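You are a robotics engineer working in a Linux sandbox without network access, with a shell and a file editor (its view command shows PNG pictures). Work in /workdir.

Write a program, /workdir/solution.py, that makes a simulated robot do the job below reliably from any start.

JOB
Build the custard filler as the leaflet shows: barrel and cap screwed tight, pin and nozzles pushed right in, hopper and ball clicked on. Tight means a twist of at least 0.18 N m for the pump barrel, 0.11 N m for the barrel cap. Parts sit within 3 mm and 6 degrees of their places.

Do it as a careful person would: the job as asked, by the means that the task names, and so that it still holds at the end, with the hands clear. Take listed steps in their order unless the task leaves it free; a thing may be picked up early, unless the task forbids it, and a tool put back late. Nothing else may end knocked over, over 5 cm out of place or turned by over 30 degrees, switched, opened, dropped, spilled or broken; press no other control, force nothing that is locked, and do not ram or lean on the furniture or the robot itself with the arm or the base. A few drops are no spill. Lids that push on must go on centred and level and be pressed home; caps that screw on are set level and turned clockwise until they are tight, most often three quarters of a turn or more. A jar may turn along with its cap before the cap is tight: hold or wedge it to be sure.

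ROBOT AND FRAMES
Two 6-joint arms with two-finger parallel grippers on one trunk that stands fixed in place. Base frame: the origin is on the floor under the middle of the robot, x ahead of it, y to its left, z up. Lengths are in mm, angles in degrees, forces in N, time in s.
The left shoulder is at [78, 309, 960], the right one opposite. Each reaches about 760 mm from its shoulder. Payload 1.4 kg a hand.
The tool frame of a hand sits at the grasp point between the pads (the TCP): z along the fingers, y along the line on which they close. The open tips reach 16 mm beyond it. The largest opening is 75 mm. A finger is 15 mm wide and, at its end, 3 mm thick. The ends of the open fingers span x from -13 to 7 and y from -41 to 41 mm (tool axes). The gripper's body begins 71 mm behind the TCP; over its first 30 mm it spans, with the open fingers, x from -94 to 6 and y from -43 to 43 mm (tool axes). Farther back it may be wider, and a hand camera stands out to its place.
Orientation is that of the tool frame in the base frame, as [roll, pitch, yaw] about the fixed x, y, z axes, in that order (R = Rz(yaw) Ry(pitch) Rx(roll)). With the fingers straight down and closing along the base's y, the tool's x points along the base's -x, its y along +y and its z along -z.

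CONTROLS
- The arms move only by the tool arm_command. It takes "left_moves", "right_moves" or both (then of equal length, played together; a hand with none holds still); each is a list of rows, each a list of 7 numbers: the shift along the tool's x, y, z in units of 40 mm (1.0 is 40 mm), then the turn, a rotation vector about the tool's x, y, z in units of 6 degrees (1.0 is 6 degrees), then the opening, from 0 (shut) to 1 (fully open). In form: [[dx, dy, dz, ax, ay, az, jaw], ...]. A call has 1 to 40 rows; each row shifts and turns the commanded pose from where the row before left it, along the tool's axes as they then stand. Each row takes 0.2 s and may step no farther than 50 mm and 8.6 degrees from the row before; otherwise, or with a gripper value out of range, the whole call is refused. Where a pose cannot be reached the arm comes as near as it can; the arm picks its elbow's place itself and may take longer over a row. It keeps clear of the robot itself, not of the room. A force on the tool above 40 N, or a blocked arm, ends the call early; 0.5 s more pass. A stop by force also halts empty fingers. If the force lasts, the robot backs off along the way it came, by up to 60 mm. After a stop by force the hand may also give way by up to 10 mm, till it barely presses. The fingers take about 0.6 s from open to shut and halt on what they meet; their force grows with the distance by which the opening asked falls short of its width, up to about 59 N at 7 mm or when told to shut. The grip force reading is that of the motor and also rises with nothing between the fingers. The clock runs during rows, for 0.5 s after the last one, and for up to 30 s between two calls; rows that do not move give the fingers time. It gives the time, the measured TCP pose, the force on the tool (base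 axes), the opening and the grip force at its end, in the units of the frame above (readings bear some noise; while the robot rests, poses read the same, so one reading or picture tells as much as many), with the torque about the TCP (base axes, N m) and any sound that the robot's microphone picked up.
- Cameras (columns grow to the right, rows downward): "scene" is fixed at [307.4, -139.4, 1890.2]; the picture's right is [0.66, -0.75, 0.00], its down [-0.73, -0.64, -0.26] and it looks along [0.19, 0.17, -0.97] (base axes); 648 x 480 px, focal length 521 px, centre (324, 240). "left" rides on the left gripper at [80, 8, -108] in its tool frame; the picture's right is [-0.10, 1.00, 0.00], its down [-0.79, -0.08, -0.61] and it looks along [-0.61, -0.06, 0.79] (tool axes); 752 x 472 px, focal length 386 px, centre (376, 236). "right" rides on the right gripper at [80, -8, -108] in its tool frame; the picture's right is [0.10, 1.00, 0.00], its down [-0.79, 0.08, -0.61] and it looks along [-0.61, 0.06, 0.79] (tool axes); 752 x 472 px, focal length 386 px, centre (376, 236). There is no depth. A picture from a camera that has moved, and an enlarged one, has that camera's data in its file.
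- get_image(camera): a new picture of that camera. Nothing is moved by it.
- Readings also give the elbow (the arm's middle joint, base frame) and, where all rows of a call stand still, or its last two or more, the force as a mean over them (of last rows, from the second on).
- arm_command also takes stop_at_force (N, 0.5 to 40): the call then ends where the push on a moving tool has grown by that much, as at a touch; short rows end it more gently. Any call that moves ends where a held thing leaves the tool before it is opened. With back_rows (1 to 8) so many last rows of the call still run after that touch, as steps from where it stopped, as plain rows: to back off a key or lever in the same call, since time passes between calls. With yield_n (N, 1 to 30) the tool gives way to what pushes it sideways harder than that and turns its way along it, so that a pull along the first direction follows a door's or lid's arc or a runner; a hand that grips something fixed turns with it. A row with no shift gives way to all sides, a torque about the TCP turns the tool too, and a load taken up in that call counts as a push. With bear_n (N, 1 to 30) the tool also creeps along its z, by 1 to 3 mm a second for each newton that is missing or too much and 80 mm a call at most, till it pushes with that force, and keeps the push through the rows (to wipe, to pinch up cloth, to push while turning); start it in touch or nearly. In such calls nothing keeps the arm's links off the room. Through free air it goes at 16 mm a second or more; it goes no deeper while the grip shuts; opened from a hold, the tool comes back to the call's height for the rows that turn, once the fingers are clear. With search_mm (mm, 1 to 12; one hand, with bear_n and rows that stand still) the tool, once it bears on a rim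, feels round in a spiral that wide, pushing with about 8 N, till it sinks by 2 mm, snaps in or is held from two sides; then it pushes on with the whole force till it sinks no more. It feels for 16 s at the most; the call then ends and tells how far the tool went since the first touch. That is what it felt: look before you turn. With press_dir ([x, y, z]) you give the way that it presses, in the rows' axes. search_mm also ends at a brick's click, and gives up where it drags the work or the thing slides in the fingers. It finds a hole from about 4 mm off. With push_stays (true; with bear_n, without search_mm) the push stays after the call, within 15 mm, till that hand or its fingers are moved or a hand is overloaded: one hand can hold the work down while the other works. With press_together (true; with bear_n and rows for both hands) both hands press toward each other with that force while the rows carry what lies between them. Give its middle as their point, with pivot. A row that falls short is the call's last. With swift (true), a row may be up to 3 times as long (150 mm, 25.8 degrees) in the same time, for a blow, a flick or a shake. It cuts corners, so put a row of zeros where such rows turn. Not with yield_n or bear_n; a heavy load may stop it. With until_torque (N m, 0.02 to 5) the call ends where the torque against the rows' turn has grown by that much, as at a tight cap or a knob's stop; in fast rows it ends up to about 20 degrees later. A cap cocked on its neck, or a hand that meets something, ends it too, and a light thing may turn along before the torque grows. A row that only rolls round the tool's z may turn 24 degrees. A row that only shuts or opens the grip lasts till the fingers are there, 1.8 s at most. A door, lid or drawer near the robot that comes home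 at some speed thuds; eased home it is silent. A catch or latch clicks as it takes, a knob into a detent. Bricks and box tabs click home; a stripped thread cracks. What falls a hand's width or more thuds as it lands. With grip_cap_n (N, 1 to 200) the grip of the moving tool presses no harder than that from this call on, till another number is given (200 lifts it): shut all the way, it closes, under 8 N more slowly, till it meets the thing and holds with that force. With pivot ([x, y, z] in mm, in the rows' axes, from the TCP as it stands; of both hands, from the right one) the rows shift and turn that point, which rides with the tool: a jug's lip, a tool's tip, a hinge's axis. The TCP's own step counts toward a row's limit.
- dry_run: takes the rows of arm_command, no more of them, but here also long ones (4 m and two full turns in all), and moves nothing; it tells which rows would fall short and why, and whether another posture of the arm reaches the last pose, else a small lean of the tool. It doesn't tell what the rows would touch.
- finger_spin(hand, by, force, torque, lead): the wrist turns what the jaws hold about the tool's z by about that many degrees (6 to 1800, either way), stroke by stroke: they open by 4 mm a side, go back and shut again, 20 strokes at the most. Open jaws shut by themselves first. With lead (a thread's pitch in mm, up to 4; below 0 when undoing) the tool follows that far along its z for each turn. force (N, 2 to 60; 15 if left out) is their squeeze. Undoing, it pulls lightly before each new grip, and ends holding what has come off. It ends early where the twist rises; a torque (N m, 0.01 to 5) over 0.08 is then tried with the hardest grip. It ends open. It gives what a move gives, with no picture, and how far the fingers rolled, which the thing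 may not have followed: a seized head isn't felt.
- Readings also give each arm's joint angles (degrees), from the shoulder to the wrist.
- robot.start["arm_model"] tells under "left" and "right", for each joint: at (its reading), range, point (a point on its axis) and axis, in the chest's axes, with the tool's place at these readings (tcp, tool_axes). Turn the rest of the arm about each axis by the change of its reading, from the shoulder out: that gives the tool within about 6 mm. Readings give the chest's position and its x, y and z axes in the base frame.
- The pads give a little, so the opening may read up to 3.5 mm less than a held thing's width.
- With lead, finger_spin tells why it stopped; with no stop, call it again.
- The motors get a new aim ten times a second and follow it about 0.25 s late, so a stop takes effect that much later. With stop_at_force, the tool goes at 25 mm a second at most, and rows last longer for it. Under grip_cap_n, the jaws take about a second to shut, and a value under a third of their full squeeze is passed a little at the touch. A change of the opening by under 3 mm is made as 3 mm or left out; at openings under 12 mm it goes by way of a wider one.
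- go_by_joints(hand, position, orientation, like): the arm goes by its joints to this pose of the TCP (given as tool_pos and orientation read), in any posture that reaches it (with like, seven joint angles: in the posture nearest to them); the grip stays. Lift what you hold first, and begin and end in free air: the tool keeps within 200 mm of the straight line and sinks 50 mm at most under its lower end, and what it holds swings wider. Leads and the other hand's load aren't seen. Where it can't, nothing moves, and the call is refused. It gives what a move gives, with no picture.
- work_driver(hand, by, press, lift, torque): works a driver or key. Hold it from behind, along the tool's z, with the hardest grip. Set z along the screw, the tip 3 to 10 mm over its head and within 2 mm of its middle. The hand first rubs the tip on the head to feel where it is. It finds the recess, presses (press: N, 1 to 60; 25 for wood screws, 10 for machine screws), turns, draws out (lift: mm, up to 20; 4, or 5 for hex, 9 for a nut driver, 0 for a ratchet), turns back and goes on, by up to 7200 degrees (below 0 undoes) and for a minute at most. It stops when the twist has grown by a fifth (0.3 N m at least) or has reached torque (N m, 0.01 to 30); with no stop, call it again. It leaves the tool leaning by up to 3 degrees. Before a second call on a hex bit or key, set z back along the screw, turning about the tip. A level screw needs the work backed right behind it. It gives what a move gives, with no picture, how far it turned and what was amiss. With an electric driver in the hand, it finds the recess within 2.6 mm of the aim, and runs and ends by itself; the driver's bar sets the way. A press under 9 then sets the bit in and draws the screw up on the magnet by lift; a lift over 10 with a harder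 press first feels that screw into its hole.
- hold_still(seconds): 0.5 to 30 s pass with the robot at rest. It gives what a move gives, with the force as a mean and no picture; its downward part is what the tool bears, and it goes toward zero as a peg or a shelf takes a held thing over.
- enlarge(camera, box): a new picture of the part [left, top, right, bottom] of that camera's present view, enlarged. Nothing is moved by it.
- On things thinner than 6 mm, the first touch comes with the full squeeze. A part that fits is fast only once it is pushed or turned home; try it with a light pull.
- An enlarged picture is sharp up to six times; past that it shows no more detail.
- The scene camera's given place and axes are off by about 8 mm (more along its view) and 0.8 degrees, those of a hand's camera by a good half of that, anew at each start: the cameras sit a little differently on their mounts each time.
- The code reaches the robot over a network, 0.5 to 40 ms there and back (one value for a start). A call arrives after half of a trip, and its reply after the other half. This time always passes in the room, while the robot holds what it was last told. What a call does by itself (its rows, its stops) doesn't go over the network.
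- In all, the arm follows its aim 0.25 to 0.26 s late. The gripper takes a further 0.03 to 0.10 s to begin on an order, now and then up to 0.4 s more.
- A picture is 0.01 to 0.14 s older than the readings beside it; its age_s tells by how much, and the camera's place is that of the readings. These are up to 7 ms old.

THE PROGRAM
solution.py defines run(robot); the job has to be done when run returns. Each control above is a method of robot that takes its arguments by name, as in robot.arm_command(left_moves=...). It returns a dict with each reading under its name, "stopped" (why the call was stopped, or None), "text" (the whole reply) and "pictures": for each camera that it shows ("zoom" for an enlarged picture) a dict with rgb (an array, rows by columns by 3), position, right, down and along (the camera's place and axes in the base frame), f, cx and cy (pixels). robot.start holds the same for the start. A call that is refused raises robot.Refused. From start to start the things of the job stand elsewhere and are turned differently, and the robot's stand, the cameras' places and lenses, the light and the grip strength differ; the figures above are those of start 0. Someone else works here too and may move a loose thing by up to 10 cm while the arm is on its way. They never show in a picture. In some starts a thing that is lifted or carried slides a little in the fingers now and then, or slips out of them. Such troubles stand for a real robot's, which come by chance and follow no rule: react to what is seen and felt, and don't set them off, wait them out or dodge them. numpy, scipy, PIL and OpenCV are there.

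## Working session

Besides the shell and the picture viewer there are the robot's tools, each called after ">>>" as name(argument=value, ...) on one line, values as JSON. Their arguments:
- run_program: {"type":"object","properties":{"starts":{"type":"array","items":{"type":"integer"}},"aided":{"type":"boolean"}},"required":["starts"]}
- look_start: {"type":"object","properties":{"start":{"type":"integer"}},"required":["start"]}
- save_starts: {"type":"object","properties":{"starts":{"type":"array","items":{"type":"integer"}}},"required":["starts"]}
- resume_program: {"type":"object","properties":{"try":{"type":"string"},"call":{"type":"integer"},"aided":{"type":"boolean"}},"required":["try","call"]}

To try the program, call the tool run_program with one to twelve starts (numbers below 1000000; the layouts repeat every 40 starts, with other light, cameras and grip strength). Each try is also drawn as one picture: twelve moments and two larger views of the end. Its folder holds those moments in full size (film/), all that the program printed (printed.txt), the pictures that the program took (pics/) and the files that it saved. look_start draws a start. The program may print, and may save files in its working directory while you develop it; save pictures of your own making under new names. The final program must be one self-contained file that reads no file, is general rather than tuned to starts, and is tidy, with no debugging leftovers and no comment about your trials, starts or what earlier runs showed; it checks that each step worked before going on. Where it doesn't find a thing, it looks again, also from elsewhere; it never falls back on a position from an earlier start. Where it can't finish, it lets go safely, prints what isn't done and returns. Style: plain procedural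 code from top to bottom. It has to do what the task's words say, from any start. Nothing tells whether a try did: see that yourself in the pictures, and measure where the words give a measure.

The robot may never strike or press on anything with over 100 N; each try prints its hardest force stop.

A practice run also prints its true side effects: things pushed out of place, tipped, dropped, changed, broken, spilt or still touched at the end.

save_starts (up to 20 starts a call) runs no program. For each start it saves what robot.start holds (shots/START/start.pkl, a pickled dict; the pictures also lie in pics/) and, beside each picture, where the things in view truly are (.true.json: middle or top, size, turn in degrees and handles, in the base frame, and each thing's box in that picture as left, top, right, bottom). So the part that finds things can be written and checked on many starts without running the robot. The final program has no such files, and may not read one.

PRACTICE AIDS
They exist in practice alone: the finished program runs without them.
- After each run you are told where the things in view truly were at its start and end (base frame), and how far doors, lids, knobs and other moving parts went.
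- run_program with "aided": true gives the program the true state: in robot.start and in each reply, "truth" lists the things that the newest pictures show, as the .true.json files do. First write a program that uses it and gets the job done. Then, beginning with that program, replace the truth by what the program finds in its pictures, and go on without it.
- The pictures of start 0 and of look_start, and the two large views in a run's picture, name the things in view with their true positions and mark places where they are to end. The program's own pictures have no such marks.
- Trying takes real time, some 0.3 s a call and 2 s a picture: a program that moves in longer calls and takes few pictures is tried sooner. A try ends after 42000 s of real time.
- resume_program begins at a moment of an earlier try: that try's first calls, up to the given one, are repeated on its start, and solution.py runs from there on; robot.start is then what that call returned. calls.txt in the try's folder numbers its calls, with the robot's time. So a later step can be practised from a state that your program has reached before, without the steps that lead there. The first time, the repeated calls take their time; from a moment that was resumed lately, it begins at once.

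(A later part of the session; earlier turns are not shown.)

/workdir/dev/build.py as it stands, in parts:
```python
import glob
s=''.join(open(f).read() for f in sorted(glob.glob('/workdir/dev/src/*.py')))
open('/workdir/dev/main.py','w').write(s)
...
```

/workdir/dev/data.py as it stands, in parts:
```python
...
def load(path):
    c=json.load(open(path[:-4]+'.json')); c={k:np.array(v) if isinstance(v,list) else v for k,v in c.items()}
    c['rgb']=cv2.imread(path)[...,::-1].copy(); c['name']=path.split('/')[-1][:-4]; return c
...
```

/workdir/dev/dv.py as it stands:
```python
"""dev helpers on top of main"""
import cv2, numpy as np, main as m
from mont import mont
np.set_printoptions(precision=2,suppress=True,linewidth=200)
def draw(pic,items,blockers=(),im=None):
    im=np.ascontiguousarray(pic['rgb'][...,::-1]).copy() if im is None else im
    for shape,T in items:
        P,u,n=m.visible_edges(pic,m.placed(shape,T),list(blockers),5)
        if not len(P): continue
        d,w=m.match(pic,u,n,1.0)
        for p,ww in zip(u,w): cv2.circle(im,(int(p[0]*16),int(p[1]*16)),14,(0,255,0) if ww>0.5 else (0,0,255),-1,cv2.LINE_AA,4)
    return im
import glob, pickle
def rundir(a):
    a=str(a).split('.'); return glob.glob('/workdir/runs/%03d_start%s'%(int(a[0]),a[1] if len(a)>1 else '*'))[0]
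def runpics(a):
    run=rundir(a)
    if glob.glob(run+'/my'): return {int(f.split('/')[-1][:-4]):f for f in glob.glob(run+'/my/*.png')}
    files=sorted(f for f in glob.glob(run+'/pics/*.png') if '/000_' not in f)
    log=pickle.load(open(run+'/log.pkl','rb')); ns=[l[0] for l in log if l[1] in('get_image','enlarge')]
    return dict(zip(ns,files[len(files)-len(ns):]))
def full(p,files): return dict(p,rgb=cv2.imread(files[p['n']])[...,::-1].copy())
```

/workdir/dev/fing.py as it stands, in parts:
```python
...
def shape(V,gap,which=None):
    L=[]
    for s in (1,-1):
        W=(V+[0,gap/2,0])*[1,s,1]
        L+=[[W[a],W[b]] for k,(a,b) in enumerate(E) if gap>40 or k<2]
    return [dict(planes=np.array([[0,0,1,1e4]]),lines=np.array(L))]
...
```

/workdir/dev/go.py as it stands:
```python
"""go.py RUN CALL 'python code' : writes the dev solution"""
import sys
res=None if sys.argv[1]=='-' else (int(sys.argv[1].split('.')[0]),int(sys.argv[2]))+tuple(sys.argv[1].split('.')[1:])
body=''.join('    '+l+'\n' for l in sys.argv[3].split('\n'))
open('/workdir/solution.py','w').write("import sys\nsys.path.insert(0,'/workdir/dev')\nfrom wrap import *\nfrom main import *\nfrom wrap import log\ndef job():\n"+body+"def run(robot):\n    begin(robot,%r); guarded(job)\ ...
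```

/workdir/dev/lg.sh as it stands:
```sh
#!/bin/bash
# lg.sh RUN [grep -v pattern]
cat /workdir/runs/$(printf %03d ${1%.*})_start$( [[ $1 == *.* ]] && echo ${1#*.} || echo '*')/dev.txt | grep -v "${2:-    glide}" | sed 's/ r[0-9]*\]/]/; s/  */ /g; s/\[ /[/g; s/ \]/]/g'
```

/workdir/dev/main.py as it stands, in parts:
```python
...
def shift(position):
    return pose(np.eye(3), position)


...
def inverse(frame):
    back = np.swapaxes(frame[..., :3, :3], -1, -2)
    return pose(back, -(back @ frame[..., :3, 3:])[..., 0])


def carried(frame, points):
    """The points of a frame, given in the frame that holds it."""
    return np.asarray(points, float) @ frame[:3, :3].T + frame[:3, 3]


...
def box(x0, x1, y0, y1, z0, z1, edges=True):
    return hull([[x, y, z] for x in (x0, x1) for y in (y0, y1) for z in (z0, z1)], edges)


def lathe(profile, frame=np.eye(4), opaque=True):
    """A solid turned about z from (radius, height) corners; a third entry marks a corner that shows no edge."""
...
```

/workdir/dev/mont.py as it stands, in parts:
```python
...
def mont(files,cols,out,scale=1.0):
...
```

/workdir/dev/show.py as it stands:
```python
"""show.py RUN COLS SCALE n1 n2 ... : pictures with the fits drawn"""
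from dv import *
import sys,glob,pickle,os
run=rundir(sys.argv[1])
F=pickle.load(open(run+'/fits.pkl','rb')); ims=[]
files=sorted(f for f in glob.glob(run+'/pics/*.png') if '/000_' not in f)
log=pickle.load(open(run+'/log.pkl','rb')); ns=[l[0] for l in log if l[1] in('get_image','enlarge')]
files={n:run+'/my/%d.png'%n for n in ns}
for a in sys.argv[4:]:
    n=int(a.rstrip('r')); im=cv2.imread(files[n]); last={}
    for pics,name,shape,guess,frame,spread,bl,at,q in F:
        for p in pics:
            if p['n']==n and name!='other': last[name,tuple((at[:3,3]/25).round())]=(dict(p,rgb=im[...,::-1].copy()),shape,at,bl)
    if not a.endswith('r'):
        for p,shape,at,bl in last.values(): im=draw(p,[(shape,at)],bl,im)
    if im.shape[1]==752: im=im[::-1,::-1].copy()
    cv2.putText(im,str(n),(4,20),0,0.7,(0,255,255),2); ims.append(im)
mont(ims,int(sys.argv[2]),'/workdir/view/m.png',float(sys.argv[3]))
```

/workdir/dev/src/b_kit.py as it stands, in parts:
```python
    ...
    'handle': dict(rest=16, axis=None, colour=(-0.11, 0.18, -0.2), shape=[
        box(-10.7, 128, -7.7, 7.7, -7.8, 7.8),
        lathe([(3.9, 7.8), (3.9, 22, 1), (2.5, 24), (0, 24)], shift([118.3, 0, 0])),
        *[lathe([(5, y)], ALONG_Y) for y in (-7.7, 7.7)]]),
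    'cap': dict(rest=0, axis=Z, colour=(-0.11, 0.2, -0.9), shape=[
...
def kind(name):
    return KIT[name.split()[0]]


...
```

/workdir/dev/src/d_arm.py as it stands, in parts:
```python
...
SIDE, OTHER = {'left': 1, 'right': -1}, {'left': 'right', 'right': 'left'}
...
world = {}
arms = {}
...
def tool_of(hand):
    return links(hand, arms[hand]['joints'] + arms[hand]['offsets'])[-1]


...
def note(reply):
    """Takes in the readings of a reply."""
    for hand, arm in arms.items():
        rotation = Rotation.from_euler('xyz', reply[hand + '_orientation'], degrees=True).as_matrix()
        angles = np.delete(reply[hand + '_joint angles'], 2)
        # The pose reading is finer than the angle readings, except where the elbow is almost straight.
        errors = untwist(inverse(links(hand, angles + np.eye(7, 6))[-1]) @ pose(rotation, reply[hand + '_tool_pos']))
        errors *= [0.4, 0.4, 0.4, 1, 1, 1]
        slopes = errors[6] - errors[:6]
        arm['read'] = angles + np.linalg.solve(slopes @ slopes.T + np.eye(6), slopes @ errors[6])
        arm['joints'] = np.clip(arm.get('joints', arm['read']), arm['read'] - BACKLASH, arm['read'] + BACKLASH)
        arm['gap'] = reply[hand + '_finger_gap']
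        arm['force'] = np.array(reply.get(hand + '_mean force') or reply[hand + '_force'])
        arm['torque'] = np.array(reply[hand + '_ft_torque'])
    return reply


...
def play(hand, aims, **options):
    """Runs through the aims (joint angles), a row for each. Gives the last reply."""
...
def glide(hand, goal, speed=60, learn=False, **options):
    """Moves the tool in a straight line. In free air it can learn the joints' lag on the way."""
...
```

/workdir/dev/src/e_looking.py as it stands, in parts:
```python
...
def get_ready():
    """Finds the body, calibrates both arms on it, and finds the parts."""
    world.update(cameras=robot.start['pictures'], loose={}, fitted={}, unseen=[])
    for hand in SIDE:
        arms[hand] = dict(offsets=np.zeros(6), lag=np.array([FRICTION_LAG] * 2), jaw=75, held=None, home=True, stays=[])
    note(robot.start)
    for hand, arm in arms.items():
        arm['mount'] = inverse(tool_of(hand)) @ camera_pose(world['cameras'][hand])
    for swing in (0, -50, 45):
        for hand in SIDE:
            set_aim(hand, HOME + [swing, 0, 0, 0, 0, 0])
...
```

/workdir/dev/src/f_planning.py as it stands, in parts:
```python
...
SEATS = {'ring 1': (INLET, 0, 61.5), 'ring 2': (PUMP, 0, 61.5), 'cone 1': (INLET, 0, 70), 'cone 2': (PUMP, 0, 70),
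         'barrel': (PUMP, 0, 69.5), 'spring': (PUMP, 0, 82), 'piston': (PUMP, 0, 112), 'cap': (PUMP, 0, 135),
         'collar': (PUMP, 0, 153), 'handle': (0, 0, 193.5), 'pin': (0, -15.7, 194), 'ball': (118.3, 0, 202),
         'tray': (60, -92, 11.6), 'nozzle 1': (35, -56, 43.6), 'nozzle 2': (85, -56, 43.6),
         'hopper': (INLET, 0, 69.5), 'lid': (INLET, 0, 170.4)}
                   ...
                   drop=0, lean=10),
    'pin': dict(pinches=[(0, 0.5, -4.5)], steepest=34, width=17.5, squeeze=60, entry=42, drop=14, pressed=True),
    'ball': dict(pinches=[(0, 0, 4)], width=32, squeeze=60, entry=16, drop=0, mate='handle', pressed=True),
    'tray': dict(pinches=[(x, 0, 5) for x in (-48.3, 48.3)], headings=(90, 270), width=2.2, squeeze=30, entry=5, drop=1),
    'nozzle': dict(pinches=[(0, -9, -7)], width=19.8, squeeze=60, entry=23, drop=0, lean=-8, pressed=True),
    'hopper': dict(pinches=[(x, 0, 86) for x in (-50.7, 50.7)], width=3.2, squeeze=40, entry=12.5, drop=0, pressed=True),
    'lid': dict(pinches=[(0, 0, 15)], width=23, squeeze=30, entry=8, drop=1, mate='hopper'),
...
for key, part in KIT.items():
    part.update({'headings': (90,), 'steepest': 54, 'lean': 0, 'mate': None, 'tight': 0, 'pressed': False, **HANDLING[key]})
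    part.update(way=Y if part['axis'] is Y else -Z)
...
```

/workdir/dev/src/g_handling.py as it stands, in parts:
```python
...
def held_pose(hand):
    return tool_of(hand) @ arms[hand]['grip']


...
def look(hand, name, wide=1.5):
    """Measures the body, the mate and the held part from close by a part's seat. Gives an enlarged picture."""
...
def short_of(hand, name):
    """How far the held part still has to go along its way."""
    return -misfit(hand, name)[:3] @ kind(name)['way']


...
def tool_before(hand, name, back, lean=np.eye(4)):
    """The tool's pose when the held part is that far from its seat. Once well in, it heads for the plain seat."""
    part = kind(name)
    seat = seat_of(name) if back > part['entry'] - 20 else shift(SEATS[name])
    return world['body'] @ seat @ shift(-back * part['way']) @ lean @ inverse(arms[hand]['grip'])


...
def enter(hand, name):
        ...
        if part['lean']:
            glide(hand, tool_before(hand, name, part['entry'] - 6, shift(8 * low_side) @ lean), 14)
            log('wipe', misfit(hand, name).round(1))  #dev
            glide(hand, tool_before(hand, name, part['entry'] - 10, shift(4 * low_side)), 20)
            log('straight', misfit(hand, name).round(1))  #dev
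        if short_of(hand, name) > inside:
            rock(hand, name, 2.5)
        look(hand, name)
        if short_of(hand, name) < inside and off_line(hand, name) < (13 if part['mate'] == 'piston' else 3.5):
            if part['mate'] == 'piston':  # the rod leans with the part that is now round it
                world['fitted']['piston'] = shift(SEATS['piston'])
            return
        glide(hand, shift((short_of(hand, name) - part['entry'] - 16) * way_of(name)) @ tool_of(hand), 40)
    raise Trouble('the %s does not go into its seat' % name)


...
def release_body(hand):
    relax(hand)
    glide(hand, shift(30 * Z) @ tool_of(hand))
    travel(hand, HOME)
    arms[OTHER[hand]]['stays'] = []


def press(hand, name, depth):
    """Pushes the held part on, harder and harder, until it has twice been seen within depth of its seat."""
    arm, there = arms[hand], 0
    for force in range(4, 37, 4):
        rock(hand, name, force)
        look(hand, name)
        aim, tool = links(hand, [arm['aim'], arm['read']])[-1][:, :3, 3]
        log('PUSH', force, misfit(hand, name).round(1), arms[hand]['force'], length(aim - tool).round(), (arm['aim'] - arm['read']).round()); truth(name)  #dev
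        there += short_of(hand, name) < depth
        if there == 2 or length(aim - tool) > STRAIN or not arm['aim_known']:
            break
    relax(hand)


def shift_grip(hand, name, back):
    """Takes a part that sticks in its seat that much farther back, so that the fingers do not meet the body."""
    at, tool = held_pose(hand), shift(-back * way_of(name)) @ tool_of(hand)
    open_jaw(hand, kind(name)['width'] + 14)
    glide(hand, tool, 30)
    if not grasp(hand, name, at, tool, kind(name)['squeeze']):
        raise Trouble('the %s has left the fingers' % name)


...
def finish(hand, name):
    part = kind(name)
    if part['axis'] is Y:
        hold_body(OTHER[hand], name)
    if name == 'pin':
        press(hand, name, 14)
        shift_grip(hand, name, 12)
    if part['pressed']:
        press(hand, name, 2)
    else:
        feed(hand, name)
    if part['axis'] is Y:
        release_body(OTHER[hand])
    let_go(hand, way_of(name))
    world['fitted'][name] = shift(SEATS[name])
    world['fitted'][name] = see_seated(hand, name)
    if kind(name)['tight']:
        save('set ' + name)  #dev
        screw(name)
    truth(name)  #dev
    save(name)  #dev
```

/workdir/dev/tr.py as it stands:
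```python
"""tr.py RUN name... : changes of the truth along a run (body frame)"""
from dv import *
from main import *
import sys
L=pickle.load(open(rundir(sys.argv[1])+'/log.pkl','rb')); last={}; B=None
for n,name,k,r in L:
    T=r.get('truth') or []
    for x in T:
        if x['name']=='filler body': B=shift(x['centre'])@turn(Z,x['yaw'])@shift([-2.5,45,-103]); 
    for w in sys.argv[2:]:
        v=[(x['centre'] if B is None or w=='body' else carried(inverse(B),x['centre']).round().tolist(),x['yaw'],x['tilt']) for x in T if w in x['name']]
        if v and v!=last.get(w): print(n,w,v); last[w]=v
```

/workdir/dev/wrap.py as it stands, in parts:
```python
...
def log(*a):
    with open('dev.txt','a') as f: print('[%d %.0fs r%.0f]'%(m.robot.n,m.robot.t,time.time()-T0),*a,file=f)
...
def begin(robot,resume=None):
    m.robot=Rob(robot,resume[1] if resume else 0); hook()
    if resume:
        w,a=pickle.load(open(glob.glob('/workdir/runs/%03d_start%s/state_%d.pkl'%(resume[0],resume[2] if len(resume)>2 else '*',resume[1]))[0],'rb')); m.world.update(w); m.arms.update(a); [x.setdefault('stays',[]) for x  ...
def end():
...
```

```bash
cd /workdir/dev; python3 - <<'E'
import glob
f=[f for f in glob.glob('src/*.py') if "box(-10.7, 128, -7.7" in open(f).read()][0]
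s=open(f).read()
s=s.replace("box(-10.7, 128, -7.7, 7.7, -7.8, 7.8)","box(-10.7, 127.8, -7.6, 7.6, -7.67, 7.67)").replace("lathe([(3.9, 7.8), (3.9, 22, 1), (2.5, 24), (0, 24)], shift([118.3, 0, 0]))","lathe([(3.9, 7.7), (3.9, 21.7, 1), (2.5, 24), (0, 24)], shift([118.2, 0, 0]))").replace("for y in (-7.7, 7.7)","for y in (-7.6, 7.6)")
open(f,'w').write(s)
s=open('src/f_planning.py').read()
s=s.replace("'handle': (0, 0, 193.5)","'handle': (0, 0, 194)").replace("'ball': (118.3, 0, 202)","'ball': (118.2, 0, 202)")
s=s.replace("mate='handle', pressed=True)","mate='handle', fit='snap')").replace("entry=12.5, drop=0, pressed=True)","entry=12.5, drop=0, fit='snap')").replace("pressed=True","fit='push'").replace("'pressed': False","'fit': 'loose'")
open('src/f_planning.py','w').write(s)
s=open('src/d_arm.py').read()
s=s.replace("""    for hand, arm in arms.items():
        rotation =""","""    world['snaps'] += 'snap' in str(reply.get('heard'))
    for hand, arm in arms.items():
        rotation =""")
open('src/d_arm.py','w').write(s)
s=open('src/e_looking.py').read()
s=s.replace("fitted={}, unseen=[])","fitted={}, unseen=[], snaps=0)")
open('src/e_looking.py','w').write(s)
s=open('wrap.py').read()
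s=s.replace("m.world.update(w);","m.world['snaps']=0; m.world.update(w);")
open('wrap.py','w').write(s)
s=open('src/g_handling.py').read()
s=s.replace("if back > part['entry'] - 20 else","if back > max(part['entry'] - 20, 4) else")
s=s.replace("(13 if part['mate'] == 'piston' else 3.5)","{'piston': 13, 'handle': 6}.get(part['mate'], 3.5)")
s=s.replace("""    arm, there = arms[hand], 0
""","""    arm, snaps, there = arms[hand], world['snaps'], 0
""").replace("""        there += short_of(hand, name) < depth
        if there == 2 or""","""        there += short_of(hand, name) < depth and kind(name)['fit'] == 'push'
        if there == 2 or world['snaps'] > snaps or""")
s=s.replace("    if part['pressed']:\n        press(hand, name, 2)","    if part['fit'] != 'loose':\n        press(hand, name, 2)")
s=s.replace("""        release_body(OTHER[hand])
    let_go""","""        release_body(OTHER[hand])
    if name == 'ball':
        straighten_handle(hand)
    let_go""")
s=s.replace('''def shift_grip(''','''def straighten_handle(hand):
    """Moves the ball, and with it the handle, to the middle of the handle's play."""
    lead = np.zeros(3)
    for _ in range(6):
        look(hand, 'ball')
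        error = SEATS['ball'] - carried(inverse(world['body']), held_pose(hand)[:3, 3])
        log('straighten', error.round(1))  #dev
        if abs(error[1]) < 1.2 and error[2] < 2:
            return
        lead = 0.7 * lead + error * [0, 1, 1]
        glide(hand, shift(world['body'][:3, :3] @ (error + lead)) @ tool_of(hand), 25)


def shift_grip(''')
open('src/g_handling.py','w').write(s)
E
python3 build.py;  python3 go.py 38 924 "name='ball'; hand='right'
straighten_handle(hand)
let_go(hand,way_of(name))
world['fitted'][name]=see_seated(hand,name)
truth(name,'handle'); save(name)
put_in('tray')
put_in('nozzle 1')
"
```

```text
(no output)
```

>>> resume_program(try="038_start0", call=924, aided=true)

```text
start 0: the program ran to its end; ended at 1479 s after 231 calls; force stops 0; side effects: cf dish is still touched; picture: runs/039_start0/film.png
truly, at the start (base frame, mm): filler body middle [510.0, 40.0, 855.0], turned -91.0 degrees; valve cone middle [428.0, 288.0, 764.0], turned -91.0 degrees; seal ring middle [429.0, 448.0, 763.0], turned -91.0 degrees; valve cone middle [427.0, 228.0, 764.0], turned -91.0 degrees; seal ring middle [428.0, 363.0, 763.0], turned -91.0 degrees; return spring middle [558.0, -153.0, 767.0], turned -91.0 degrees; piston middle [517.0, 258.0, 788.0], turned -91.0 degrees; dose collar middle [558.0, -223.0, 759.0], turned -91.0 degrees; pump handle middle [642.0, -334.0, 776.0], turned -91.0 degrees; pivot pin middle [460.0, -307.0, 772.0], turned -91.0 degrees; drip catcher middle [643.0, -184.0, 761.0], turned -91.0 degrees; filling nozzle middle [458.0, -162.0, 772.0], turned -91.0 degrees; filling nozzle middle [458.0, -232.0, 772.0], turned -91.0 degrees; hopper top middle [628.0, 276.0, 767.0], turned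 -91.0 degrees; pump barrel middle [519.0, 438.0, 789.0], turned -91.0 degrees; barrel cap middle [518.0, 348.0, 761.0], turned -91.0 degrees
truly, at the end (base frame, mm): filler body middle [511.0, 40.0, 855.0], turned -91.0 degrees; seal ring middle [555.0, -28.0, 818.0], turned -153.0 degrees; valve cone middle [557.0, 123.0, 834.0], turned -97.0 degrees; seal ring middle [557.0, 122.0, 818.0], turned -161.0 degrees; dose collar middle [556.0, -27.0, 912.0], turned -87.0 degrees; pump handle middle [555.0, -16.0, 953.0], turned -91.0 degrees; pivot pin middle [551.0, 43.0, 945.0], turned -90.0 degrees; drip catcher middle [456.0, -19.0, 788.0], turned -92.0 degrees; filling nozzle middle [459.0, -162.0, 772.0], turned -91.0 degrees; filling nozzle middle [458.0, -232.0, 772.0], turned -91.0 degrees; hopper top middle [628.0, 277.0, 767.0], turned -91.0 degrees; pump barrel middle [556.0, -28.0, 859.0], turned -112.0 degrees; barrel cap middle [556.0, -28.0, 896.0], turned -74.0 degrees; ball grip middle [554.0, -75.0, 968.0], turned -65.0 degrees; custard hopper middle [630.0, 427.0, 806.0], turned -91.0 degrees; filler board middle [536.0, 38.0, 756.0], turned -91.0 degrees
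nter(hand, name)
    ~~~~~^^^^^^^^^^^^
  File "/workdir/dev/main.py", line 1381, in enter
    raise Trouble('the %s does not go into its seat' % name)
main.Trouble: the tray does not go into its seat
```

```bash
cd /workdir/dev; ./lg.sh 39 "    glide\|fit body\|fit handle\|fit ball\|trim" | cut -c1-150 | head -80
```

```text
[926 1239s] look ball [0.3 -1. 0.3 -0.4 0.4 -1.2] [-0. 6.3 -3.1]
[926 1239s] straighten [-0.3 -5.3 2.9]
[930 1242s] look ball [0.7 -1.7 0.5 -0.5 0.3 1.5] [0.7 -3.9 -1.6]
[930 1242s] straighten [-1.4 5.6 1.2]
[934 1245s] look ball [-0. -0.2 -0.1 -0.5 0.6 1.4] [0.1 -1.6 -1.5]
[934 1245s] straighten [-0.1 1.8 1.6]
[938 1248s] look ball [0. -0.4 -0.1 -0.4 0.6 1.3] [-0.1 -0.3 -1.4]
[938 1248s] straighten [0. 0.6 1.5]
[943 1252s] look ball [-0.1 -0.3 -1.4]
[943 1252s] SEATED ball 0.5 [-1.7 1.5 -1. 0. 0. -0.]
[943 1252s] TRUTH body [511.0, 40.0, 855.0] -91.0 0 [('pump handle', [58, 0, 201], 0, 1), ('ball grip', [117, 0, 216], 26, 1)]
[943 1252s] STATE ball
[943 1252s] grasp tray right tilt 34 0.94 1.1
[949 1260s] fit tray [949] q 0.59 d [4.1 0.3 0.4 0.4 -0.2 0.5]
[953 1264s] fit tray [953] q 0.59 d [0.2 -0. 0.1 0.1 -0.1 0.1]
[954 1265s] pick miss [0.2 2.6 -1.4 -0.2 0.1 -0.2]
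[955 1267s] gap 2.3 for 2.2 [-1.2 2.4 -0.8 -0.5 -0.3 -0.1]
[958 1270s] fit tray [958] q 0.63 d [-0.7 0.6 0.6 -2.3 -0.2 -1.1]
[962 1276s] fit tray [962] q 0.62 d [0.7 -1.2 -1.5 0.3 -0.1 0.]
[962 1276s] look tray [0.8 -52.8 44.8 -0.8 -1.1 -0.7] None
[968 1281s] fit tray [968] q 0.62 d [2.7 -2.1 -2.3 0.8 -0.7 0.3]
[968 1281s] look tray [1.8 -1.5 10.3 0. -0.5 -0.1] None
[973 1284s] fit tray [973] q 0.54 d [0.3 -0. -0.4 0.4 0.1 0.3]
[973 1284s] look tray [-1.1 -2.9 12.7 -0.5 -0.5 -0.3] None
[978 1288s] fit tray [978] q 0.61 d [0.2 -0.9 -0.2 -0.4 0.2 -0.2]
[978 1288s] look tray [1.6 -2.4 14.1 -0.4 0.1 0.3] None
[982 1295s] dip 0 [-1.8 0.7 5.7 0.2 0.4 0.2] inside 2.5
[983 1299s] rock [-2.1 1. 5.7 0.1 0.4 0.1]
[986 1300s] fit tray [986] q 0.59 d [0. 0.9 -0.2 -0.6 -0.1 0.8]
[986 1300s] look tray [-1.9 -3. 8.8 -0.6 1.6 0.3] None
[992 1305s] fit tray [992] q 0.54 d [-0.2 0.1 0.3 0.8 -0.1 -0.4]
[992 1305s] look tray [-0.8 -1.1 10.6 -0.3 -0.8 0.1] None
[997 1309s] fit tray [997] q 0.54 d [0. -0. -0. 0.2 0. -0.1]
[997 1309s] look tray [-0.4 1.4 13.2 0.3 -0.5 -0.4] None
[1001 1315s] dip 0 [-1.9 1.4 6.3 0.1 -0.2 -0.2] inside 2.5
[1002 1320s] rock [-2.6 2.1 5.9 0.7 0.3 -0.2]
[1005 1321s] fit tray [1005] q 0.60 d [0.2 -0.1 -0.3 -1.2 0.2 0.6]
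[1005 1321s] look tray [-3.2 -0.1 8.6 0.1 1.7 0.2] None
[1011 1326s] fit tray [1011] q 0.58 d [-0.3 -1. 0.6 0.3 0.1 -1.1]
[1011 1326s] look tray [1.9 0.7 13.7 -0. -1.2 0.6] None
[1019 1337s] dip 1.2 [-3.6 2.4 7.1 1. -0.4 1.3] inside 2.5
[1020 1342s] rock [-5.2 1.1 6.4 0.7 0.7 0.2]
[1023 1343s] fit tray [1023] q 0.58 d [0.1 1.2 -0.3 -0.6 -0.1 1.1]
[1023 1343s] look tray [-6.3 0.4 8.4 0.4 1.8 -0.2] None
[1029 1348s] fit tray [1029] q 0.59 d [-1.4 2.4 2. 1.5 -0.7 -0.7]
[1029 1348s] look tray [-3.6 3.9 11.4 1.2 -1.6 -0.7] None
[1034 1352s] fit tray [1034] q 0.63 d [-1.3 0.6 2.3 -0.8 -0.7 -0.5]
[1034 1352s] look tray [0. 2.4 16.1 1.2 0.3 0.8] None
[1039 1355s] fit tray [1039] q 0.66 d [0.6 -1.1 -0.5 -0.2 0.2 0.1]
[1039 1355s] look tray [3.4 -2.6 12.9 -0.8 -0.4 0.1] None
[1044 1359s] fit tray [1044] q 0.63 d [-0.6 1.1 0.6 0.2 -0.1 -0.1]
[1044 1359s] look tray [-2.3 0.8 15.2 0.7 0.4 0.3] None
[1048 1365s] dip -1.2 [-0.6 -1.3 3.8 0.2 -0.5 0.1] inside 2.5
[1049 1370s] rock [-3.5 0.1 2.5 0.4 0.3 0.1]
[1052 1371s] fit tray [1052] q 0.67 d [0.4 -0.2 -0.5 -1.1 -0.1 0.9]
[1052 1371s] look tray [-4.2 0.4 4.8 0.5 1.9 -0.4] None
[1058 1376s] fit tray [1058] q 0.64 d [-0.1 0.2 0.2 0.9 0.1 -0.7]
[1058 1376s] look tray [-0.8 -0.8 13.5 0.1 -1.3 0.3] None
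[1062 1382s] dip 0 [-1.7 1.7 4.7 0.6 -1.2 0.1] inside 2.5
[1063 1386s] rock [-4.4 -0.2 1.9 0.3 0.5 -0.]
[1066 1387s] fit tray [1066] q 0.64 d [0.7 -0.5 -1.4 -1.3 0.3 1.1]
[1066 1387s] look tray [-4. -0.1 4.8 0. 2.2 -0.7] None
[1072 1392s] fit tray [1072] q 0.63 d [-0.3 0.3 0.9 1.5 -0.3 -0.9]
[1072 1392s] look tray [-3. -1.4 11.8 0. -2. 0.4] None
[1077 1396s] fit tray [1077] q 0.64 d [-1. 0.3 1.2 -0.2 -0.3 -0.4]
[1077 1396s] look tray [-3.7 0.1 13.2 0.1 -0.2 0.8] None
[1082 1400s] fit tray [1082] q 0.65 d [-0.6 0.2 0.9 -0.2 -0.2 -0.2]
[1082 1400s] look tray [-2.9 2.3 17.1 0.7 0.2 0.1] None
[1085 1405s] dip 2.4 [-1.5 2.7 4.3 0.6 -0.6 -0.2] inside 2.5
[1086 1410s] rock [-2.9 4.2 3.7 1.2 0. -0.2]
[1089 1411s] fit tray [1089] q 0.66 d [1.6 -0.6 -2.4 -0.3 0.4 1.]
[1089 1411s] look tray [-2.6 0. 7. 0.2 0.8 -0.6] None
[1095 1416s] fit tray [1095] q 0.64 d [-0.2 0.1 0.5 0.7 -0.1 -0.4]
[1095 1416s] look tray [-0.9 -0.6 11.2 0.2 -0.5 0.2] None
[1097 1419s] dip -2.4 [0.9 -1. 2. 0.1 -1.3 -0.] inside 2.5
[1100 1420s] fit tray [1100] q 0.66 d [0.5 -0.2 -1.3 0.3 0.2 0.2]
[1100 1420s] look tray [1.6 -5.1 3.9 -0.1 -1.8 -0.4] None
[1106 1425s] fit tray [1106] q 0.63 d [-0.7 0.3 1.3 -0.2 -0.2 -0.3]
[1106 1425s] look tray [-3.1 2. 13.6 0.3 0.2 0.5] None
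[1111 1429s] fit tray [1111] q 0.63 d [-0.3 0.1 0.5 -0.1 -0.1 -0.2]
```

```bash
cd /workdir/dev; python3 tr.py 39 drip | awk 'NR%3==0' | head -24; python3 show.py 39 3 0.66 961 962 977 978 1052r 1052
```

```text
956 drip [([220.0, 89.0, 31.0], -89.0, 1)]
964 drip [([60.0, -93.0, 41.0], -91.0, 1)]
970 drip [([55.0, -91.0, 32.0], -92.0, 1)]
975 drip [([57.0, -90.0, 33.0], -91.0, 1)]
981 drip [([53.0, -84.0, 36.0], -91.0, 2)]
987 drip [([55.0, -89.0, 33.0], -91.0, 1)]
993 drip [([49.0, -87.0, 46.0], -92.0, 1)]
999 drip [([54.0, -84.0, 32.0], -92.0, 2)]
1002 drip [([52.0, -84.0, 26.0], -91.0, 2)]
1008 drip [([56.0, -84.0, 32.0], -92.0, 3)]
1015 drip [([53.0, -83.0, 32.0], -91.0, 3)]
1018 drip [([51.0, -83.0, 31.0], -91.0, 3)]
1024 drip [([51.0, -86.0, 35.0], -92.0, 2)]
1030 drip [([60.0, -89.0, 48.0], -90.0, 0)]
1036 drip [([62.0, -92.0, 32.0], -92.0, 2)]
1041 drip [([57.0, -91.0, 36.0], -92.0, 1)]
1048 drip [([58.0, -94.0, 26.0], -92.0, 1)]
1054 drip [([63.0, -96.0, 41.0], -91.0, 3)]
1060 drip [([57.0, -89.0, 35.0], -92.0, 2)]
1063 drip [([56.0, -91.0, 25.0], -92.0, 2)]
1069 drip [([56.0, -93.0, 32.0], -91.0, 3)]
1078 drip [([59.0, -93.0, 47.0], -91.0, 2)]
1084 drip [([56.0, -86.0, 39.0], -92.0, 1)]
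1090 drip [([60.0, -92.0, 35.0], -92.0, 1)]
```

View /workdir/view/m.png

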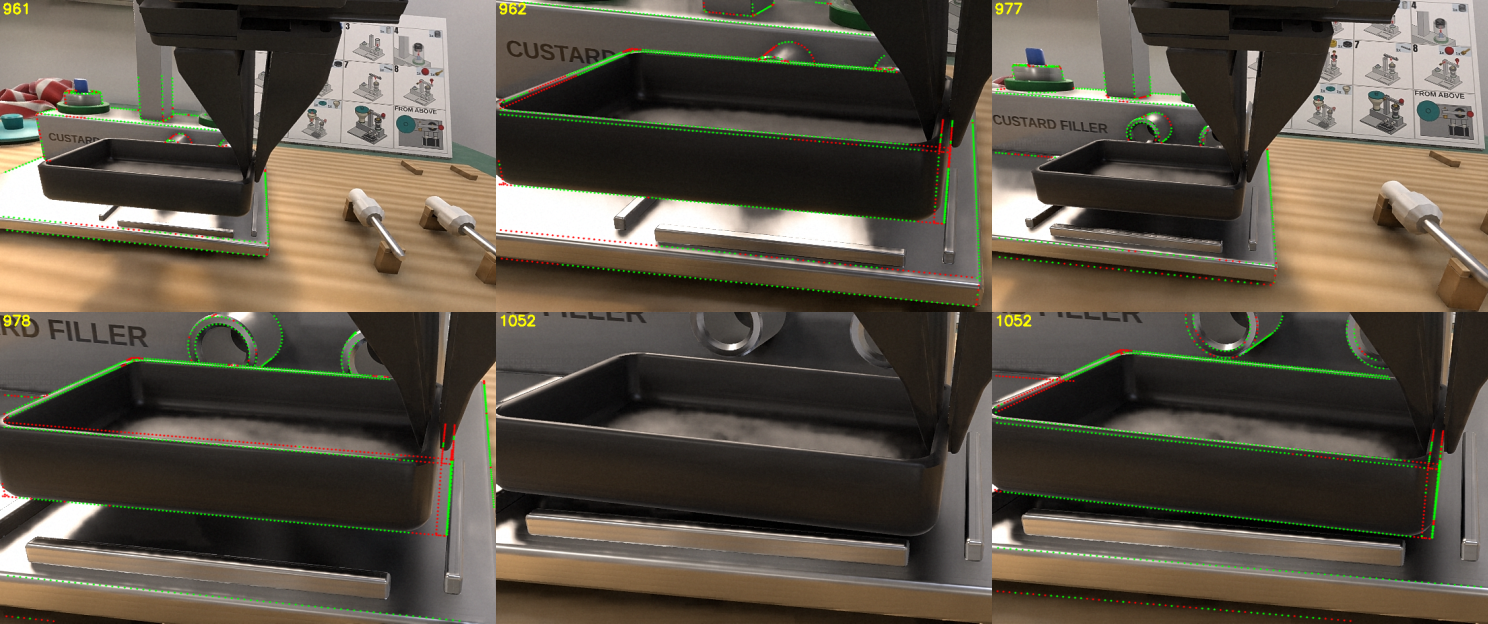

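```bash
cd /workdir/dev; cat > t1.py <<'E'
from ref import *
import main as m
F={r:pickle.load(open(rundir(r)+'/fits.pkl','rb')) for r in ('39','36')}
f=runpics('39')
print([(x[0][-1]['n'],round(x[8],2)) for x in F['39'] if x[1]=='body' and len(x[0])==2][:30])
x=[x for x in F['39'] if x[1]=='body' and x[0][-1]['n']==962][-1]
p=full(x[0][1],f); B=x[7]
def hit(p,u,z):
    R=inverse(B)@p['pose']; d=R[:3,:3]@[(u[0]-p['cx']+.5)/p['f'],(u[1]-p['cy']+.5)/p['f'],1]; return (R[:3,3]+d*(z-R[2,3])/d[2]).round(1)
H,W=p['rgb'].shape[:2]
for u in ((655,246),(904,268),(624,228),(615,226),(944,262),(955,263)):
    v=np.array([W-1-(u[0]-496)/0.66,H-1-u[1]/0.66]); print(u,hit(p,v,12))
im=cv2.imread(f[962])[::-1,::-1]; im2=cv2.imread(f[953])[::-1,::-1][200:420,150:502]; 
mont([im,cv2.resize(im2,(752,472),interpolation=cv2.INTER_CUBIC),cv2.imread(f[961])[::-1,::-1],cv2.imread(f[958])[::-1,::-1]],2,'/workdir/view/m.png',1)
E
python3 t1.py
```

```text
[(926, np.float64(0.66)), (930, np.float64(0.63)), (934, np.float64(0.63)), (938, np.float64(0.66)), (943, np.float64(0.64)), (962, np.float64(0.61)), (968, np.float64(0.67)), (973, np.float64(0.66)), (978, np.float64(0.68)), (986, np.float64(0.59)), (992, np.float64(0.6)), (997, np.float64(0.6)), (1005, np.float64(0.58)), (1011, np.float64(0.58)), (1023, np.float64(0.58)), (1029, np.float64(0.62)), (1034, np.float64(0.62)), (1039, np.float64(0.64)), (1044, np.float64(0.65)), (1052, np.float64(0.62)), (1058, np.float64(0.65)), (1066, np.float64(0.63)), (1072, np.float64(0.65)), (1077, np.float64(0.65)), (1082, np.float64(0.62)), (1089, np.float64(0.56)), (1095, np.float64(0.66)), (1100, np.float64(0.59)), (1106, np.float64(0.61)), (1111, np.float64(0.6))]
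(655, 246) [  20.8 -129.9   12. ]
(904, 268) [  99.9 -128.4   12. ]
(624, 228) [   6.4 -122.4   12. ]
(615, 226) [   3.1 -121.8   12. ]
(944, 262) [ 112.5 -123.4   12. ]
(955, 263) [ 116.1 -123.3   12. ]
```

View /workdir/view/m.png

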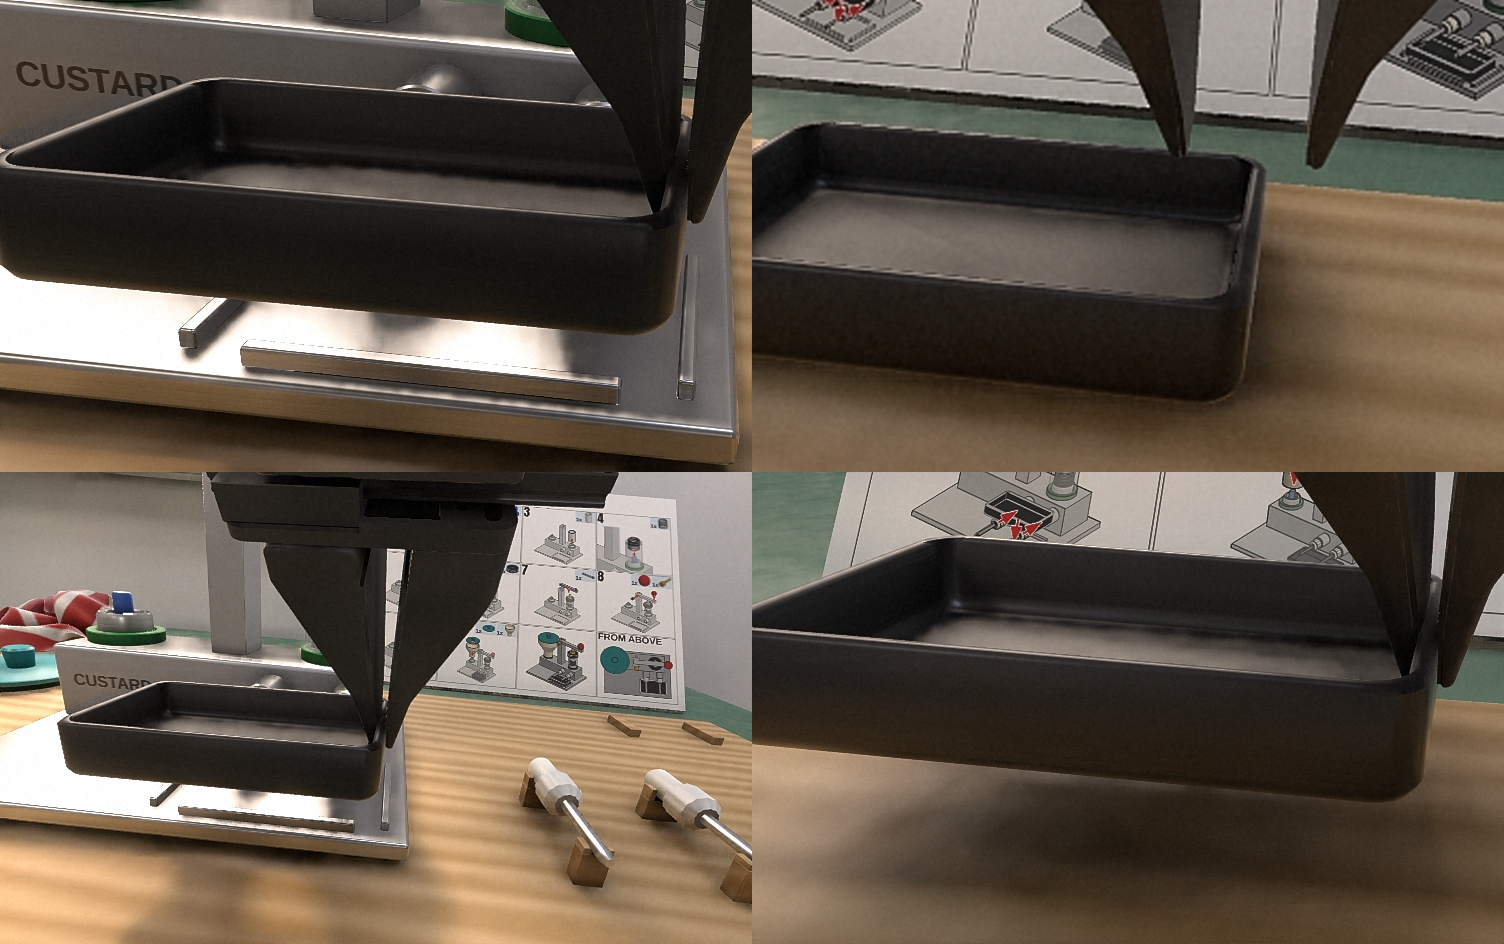

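```bash
cd /workdir; ls; ls dev dev/src; wc -l dev/src/*.py
```

```text
dev
pics
runs
shots
solution.py
start0
view
dev:
__pycache__
all3.pkl
ba.py
ba2.py
ba3.py
base.py
body0.pkl
body0.py
body1.pkl
build.py
cal24.pkl
cams2.pkl
col.py
data.py
dv.py
ex1.py
final.py
fine.py
fing.py
geo.py
go.py
kerr.py
kin0.py
layout.pkl
leaf.py
lg.sh
m1.py
main.py
mont.py
montf.py
ref.py
show.py
src
stiff.py
t1.py
t2.py
t3.py
tp.py
tq.py
tr.py
ts.py
wrap.py

dev/src:
a_geometry.py
b_kit.py
c_vision.py
d_arm.py
e_looking.py
f_planning.py
g_handling.py
  194 dev/src/a_geometry.py
   77 dev/src/b_kit.py
  152 dev/src/c_vision.py
  321 dev/src/d_arm.py
  241 dev/src/e_looking.py
  139 dev/src/f_planning.py
  427 dev/src/g_handling.py
 1551 total
```

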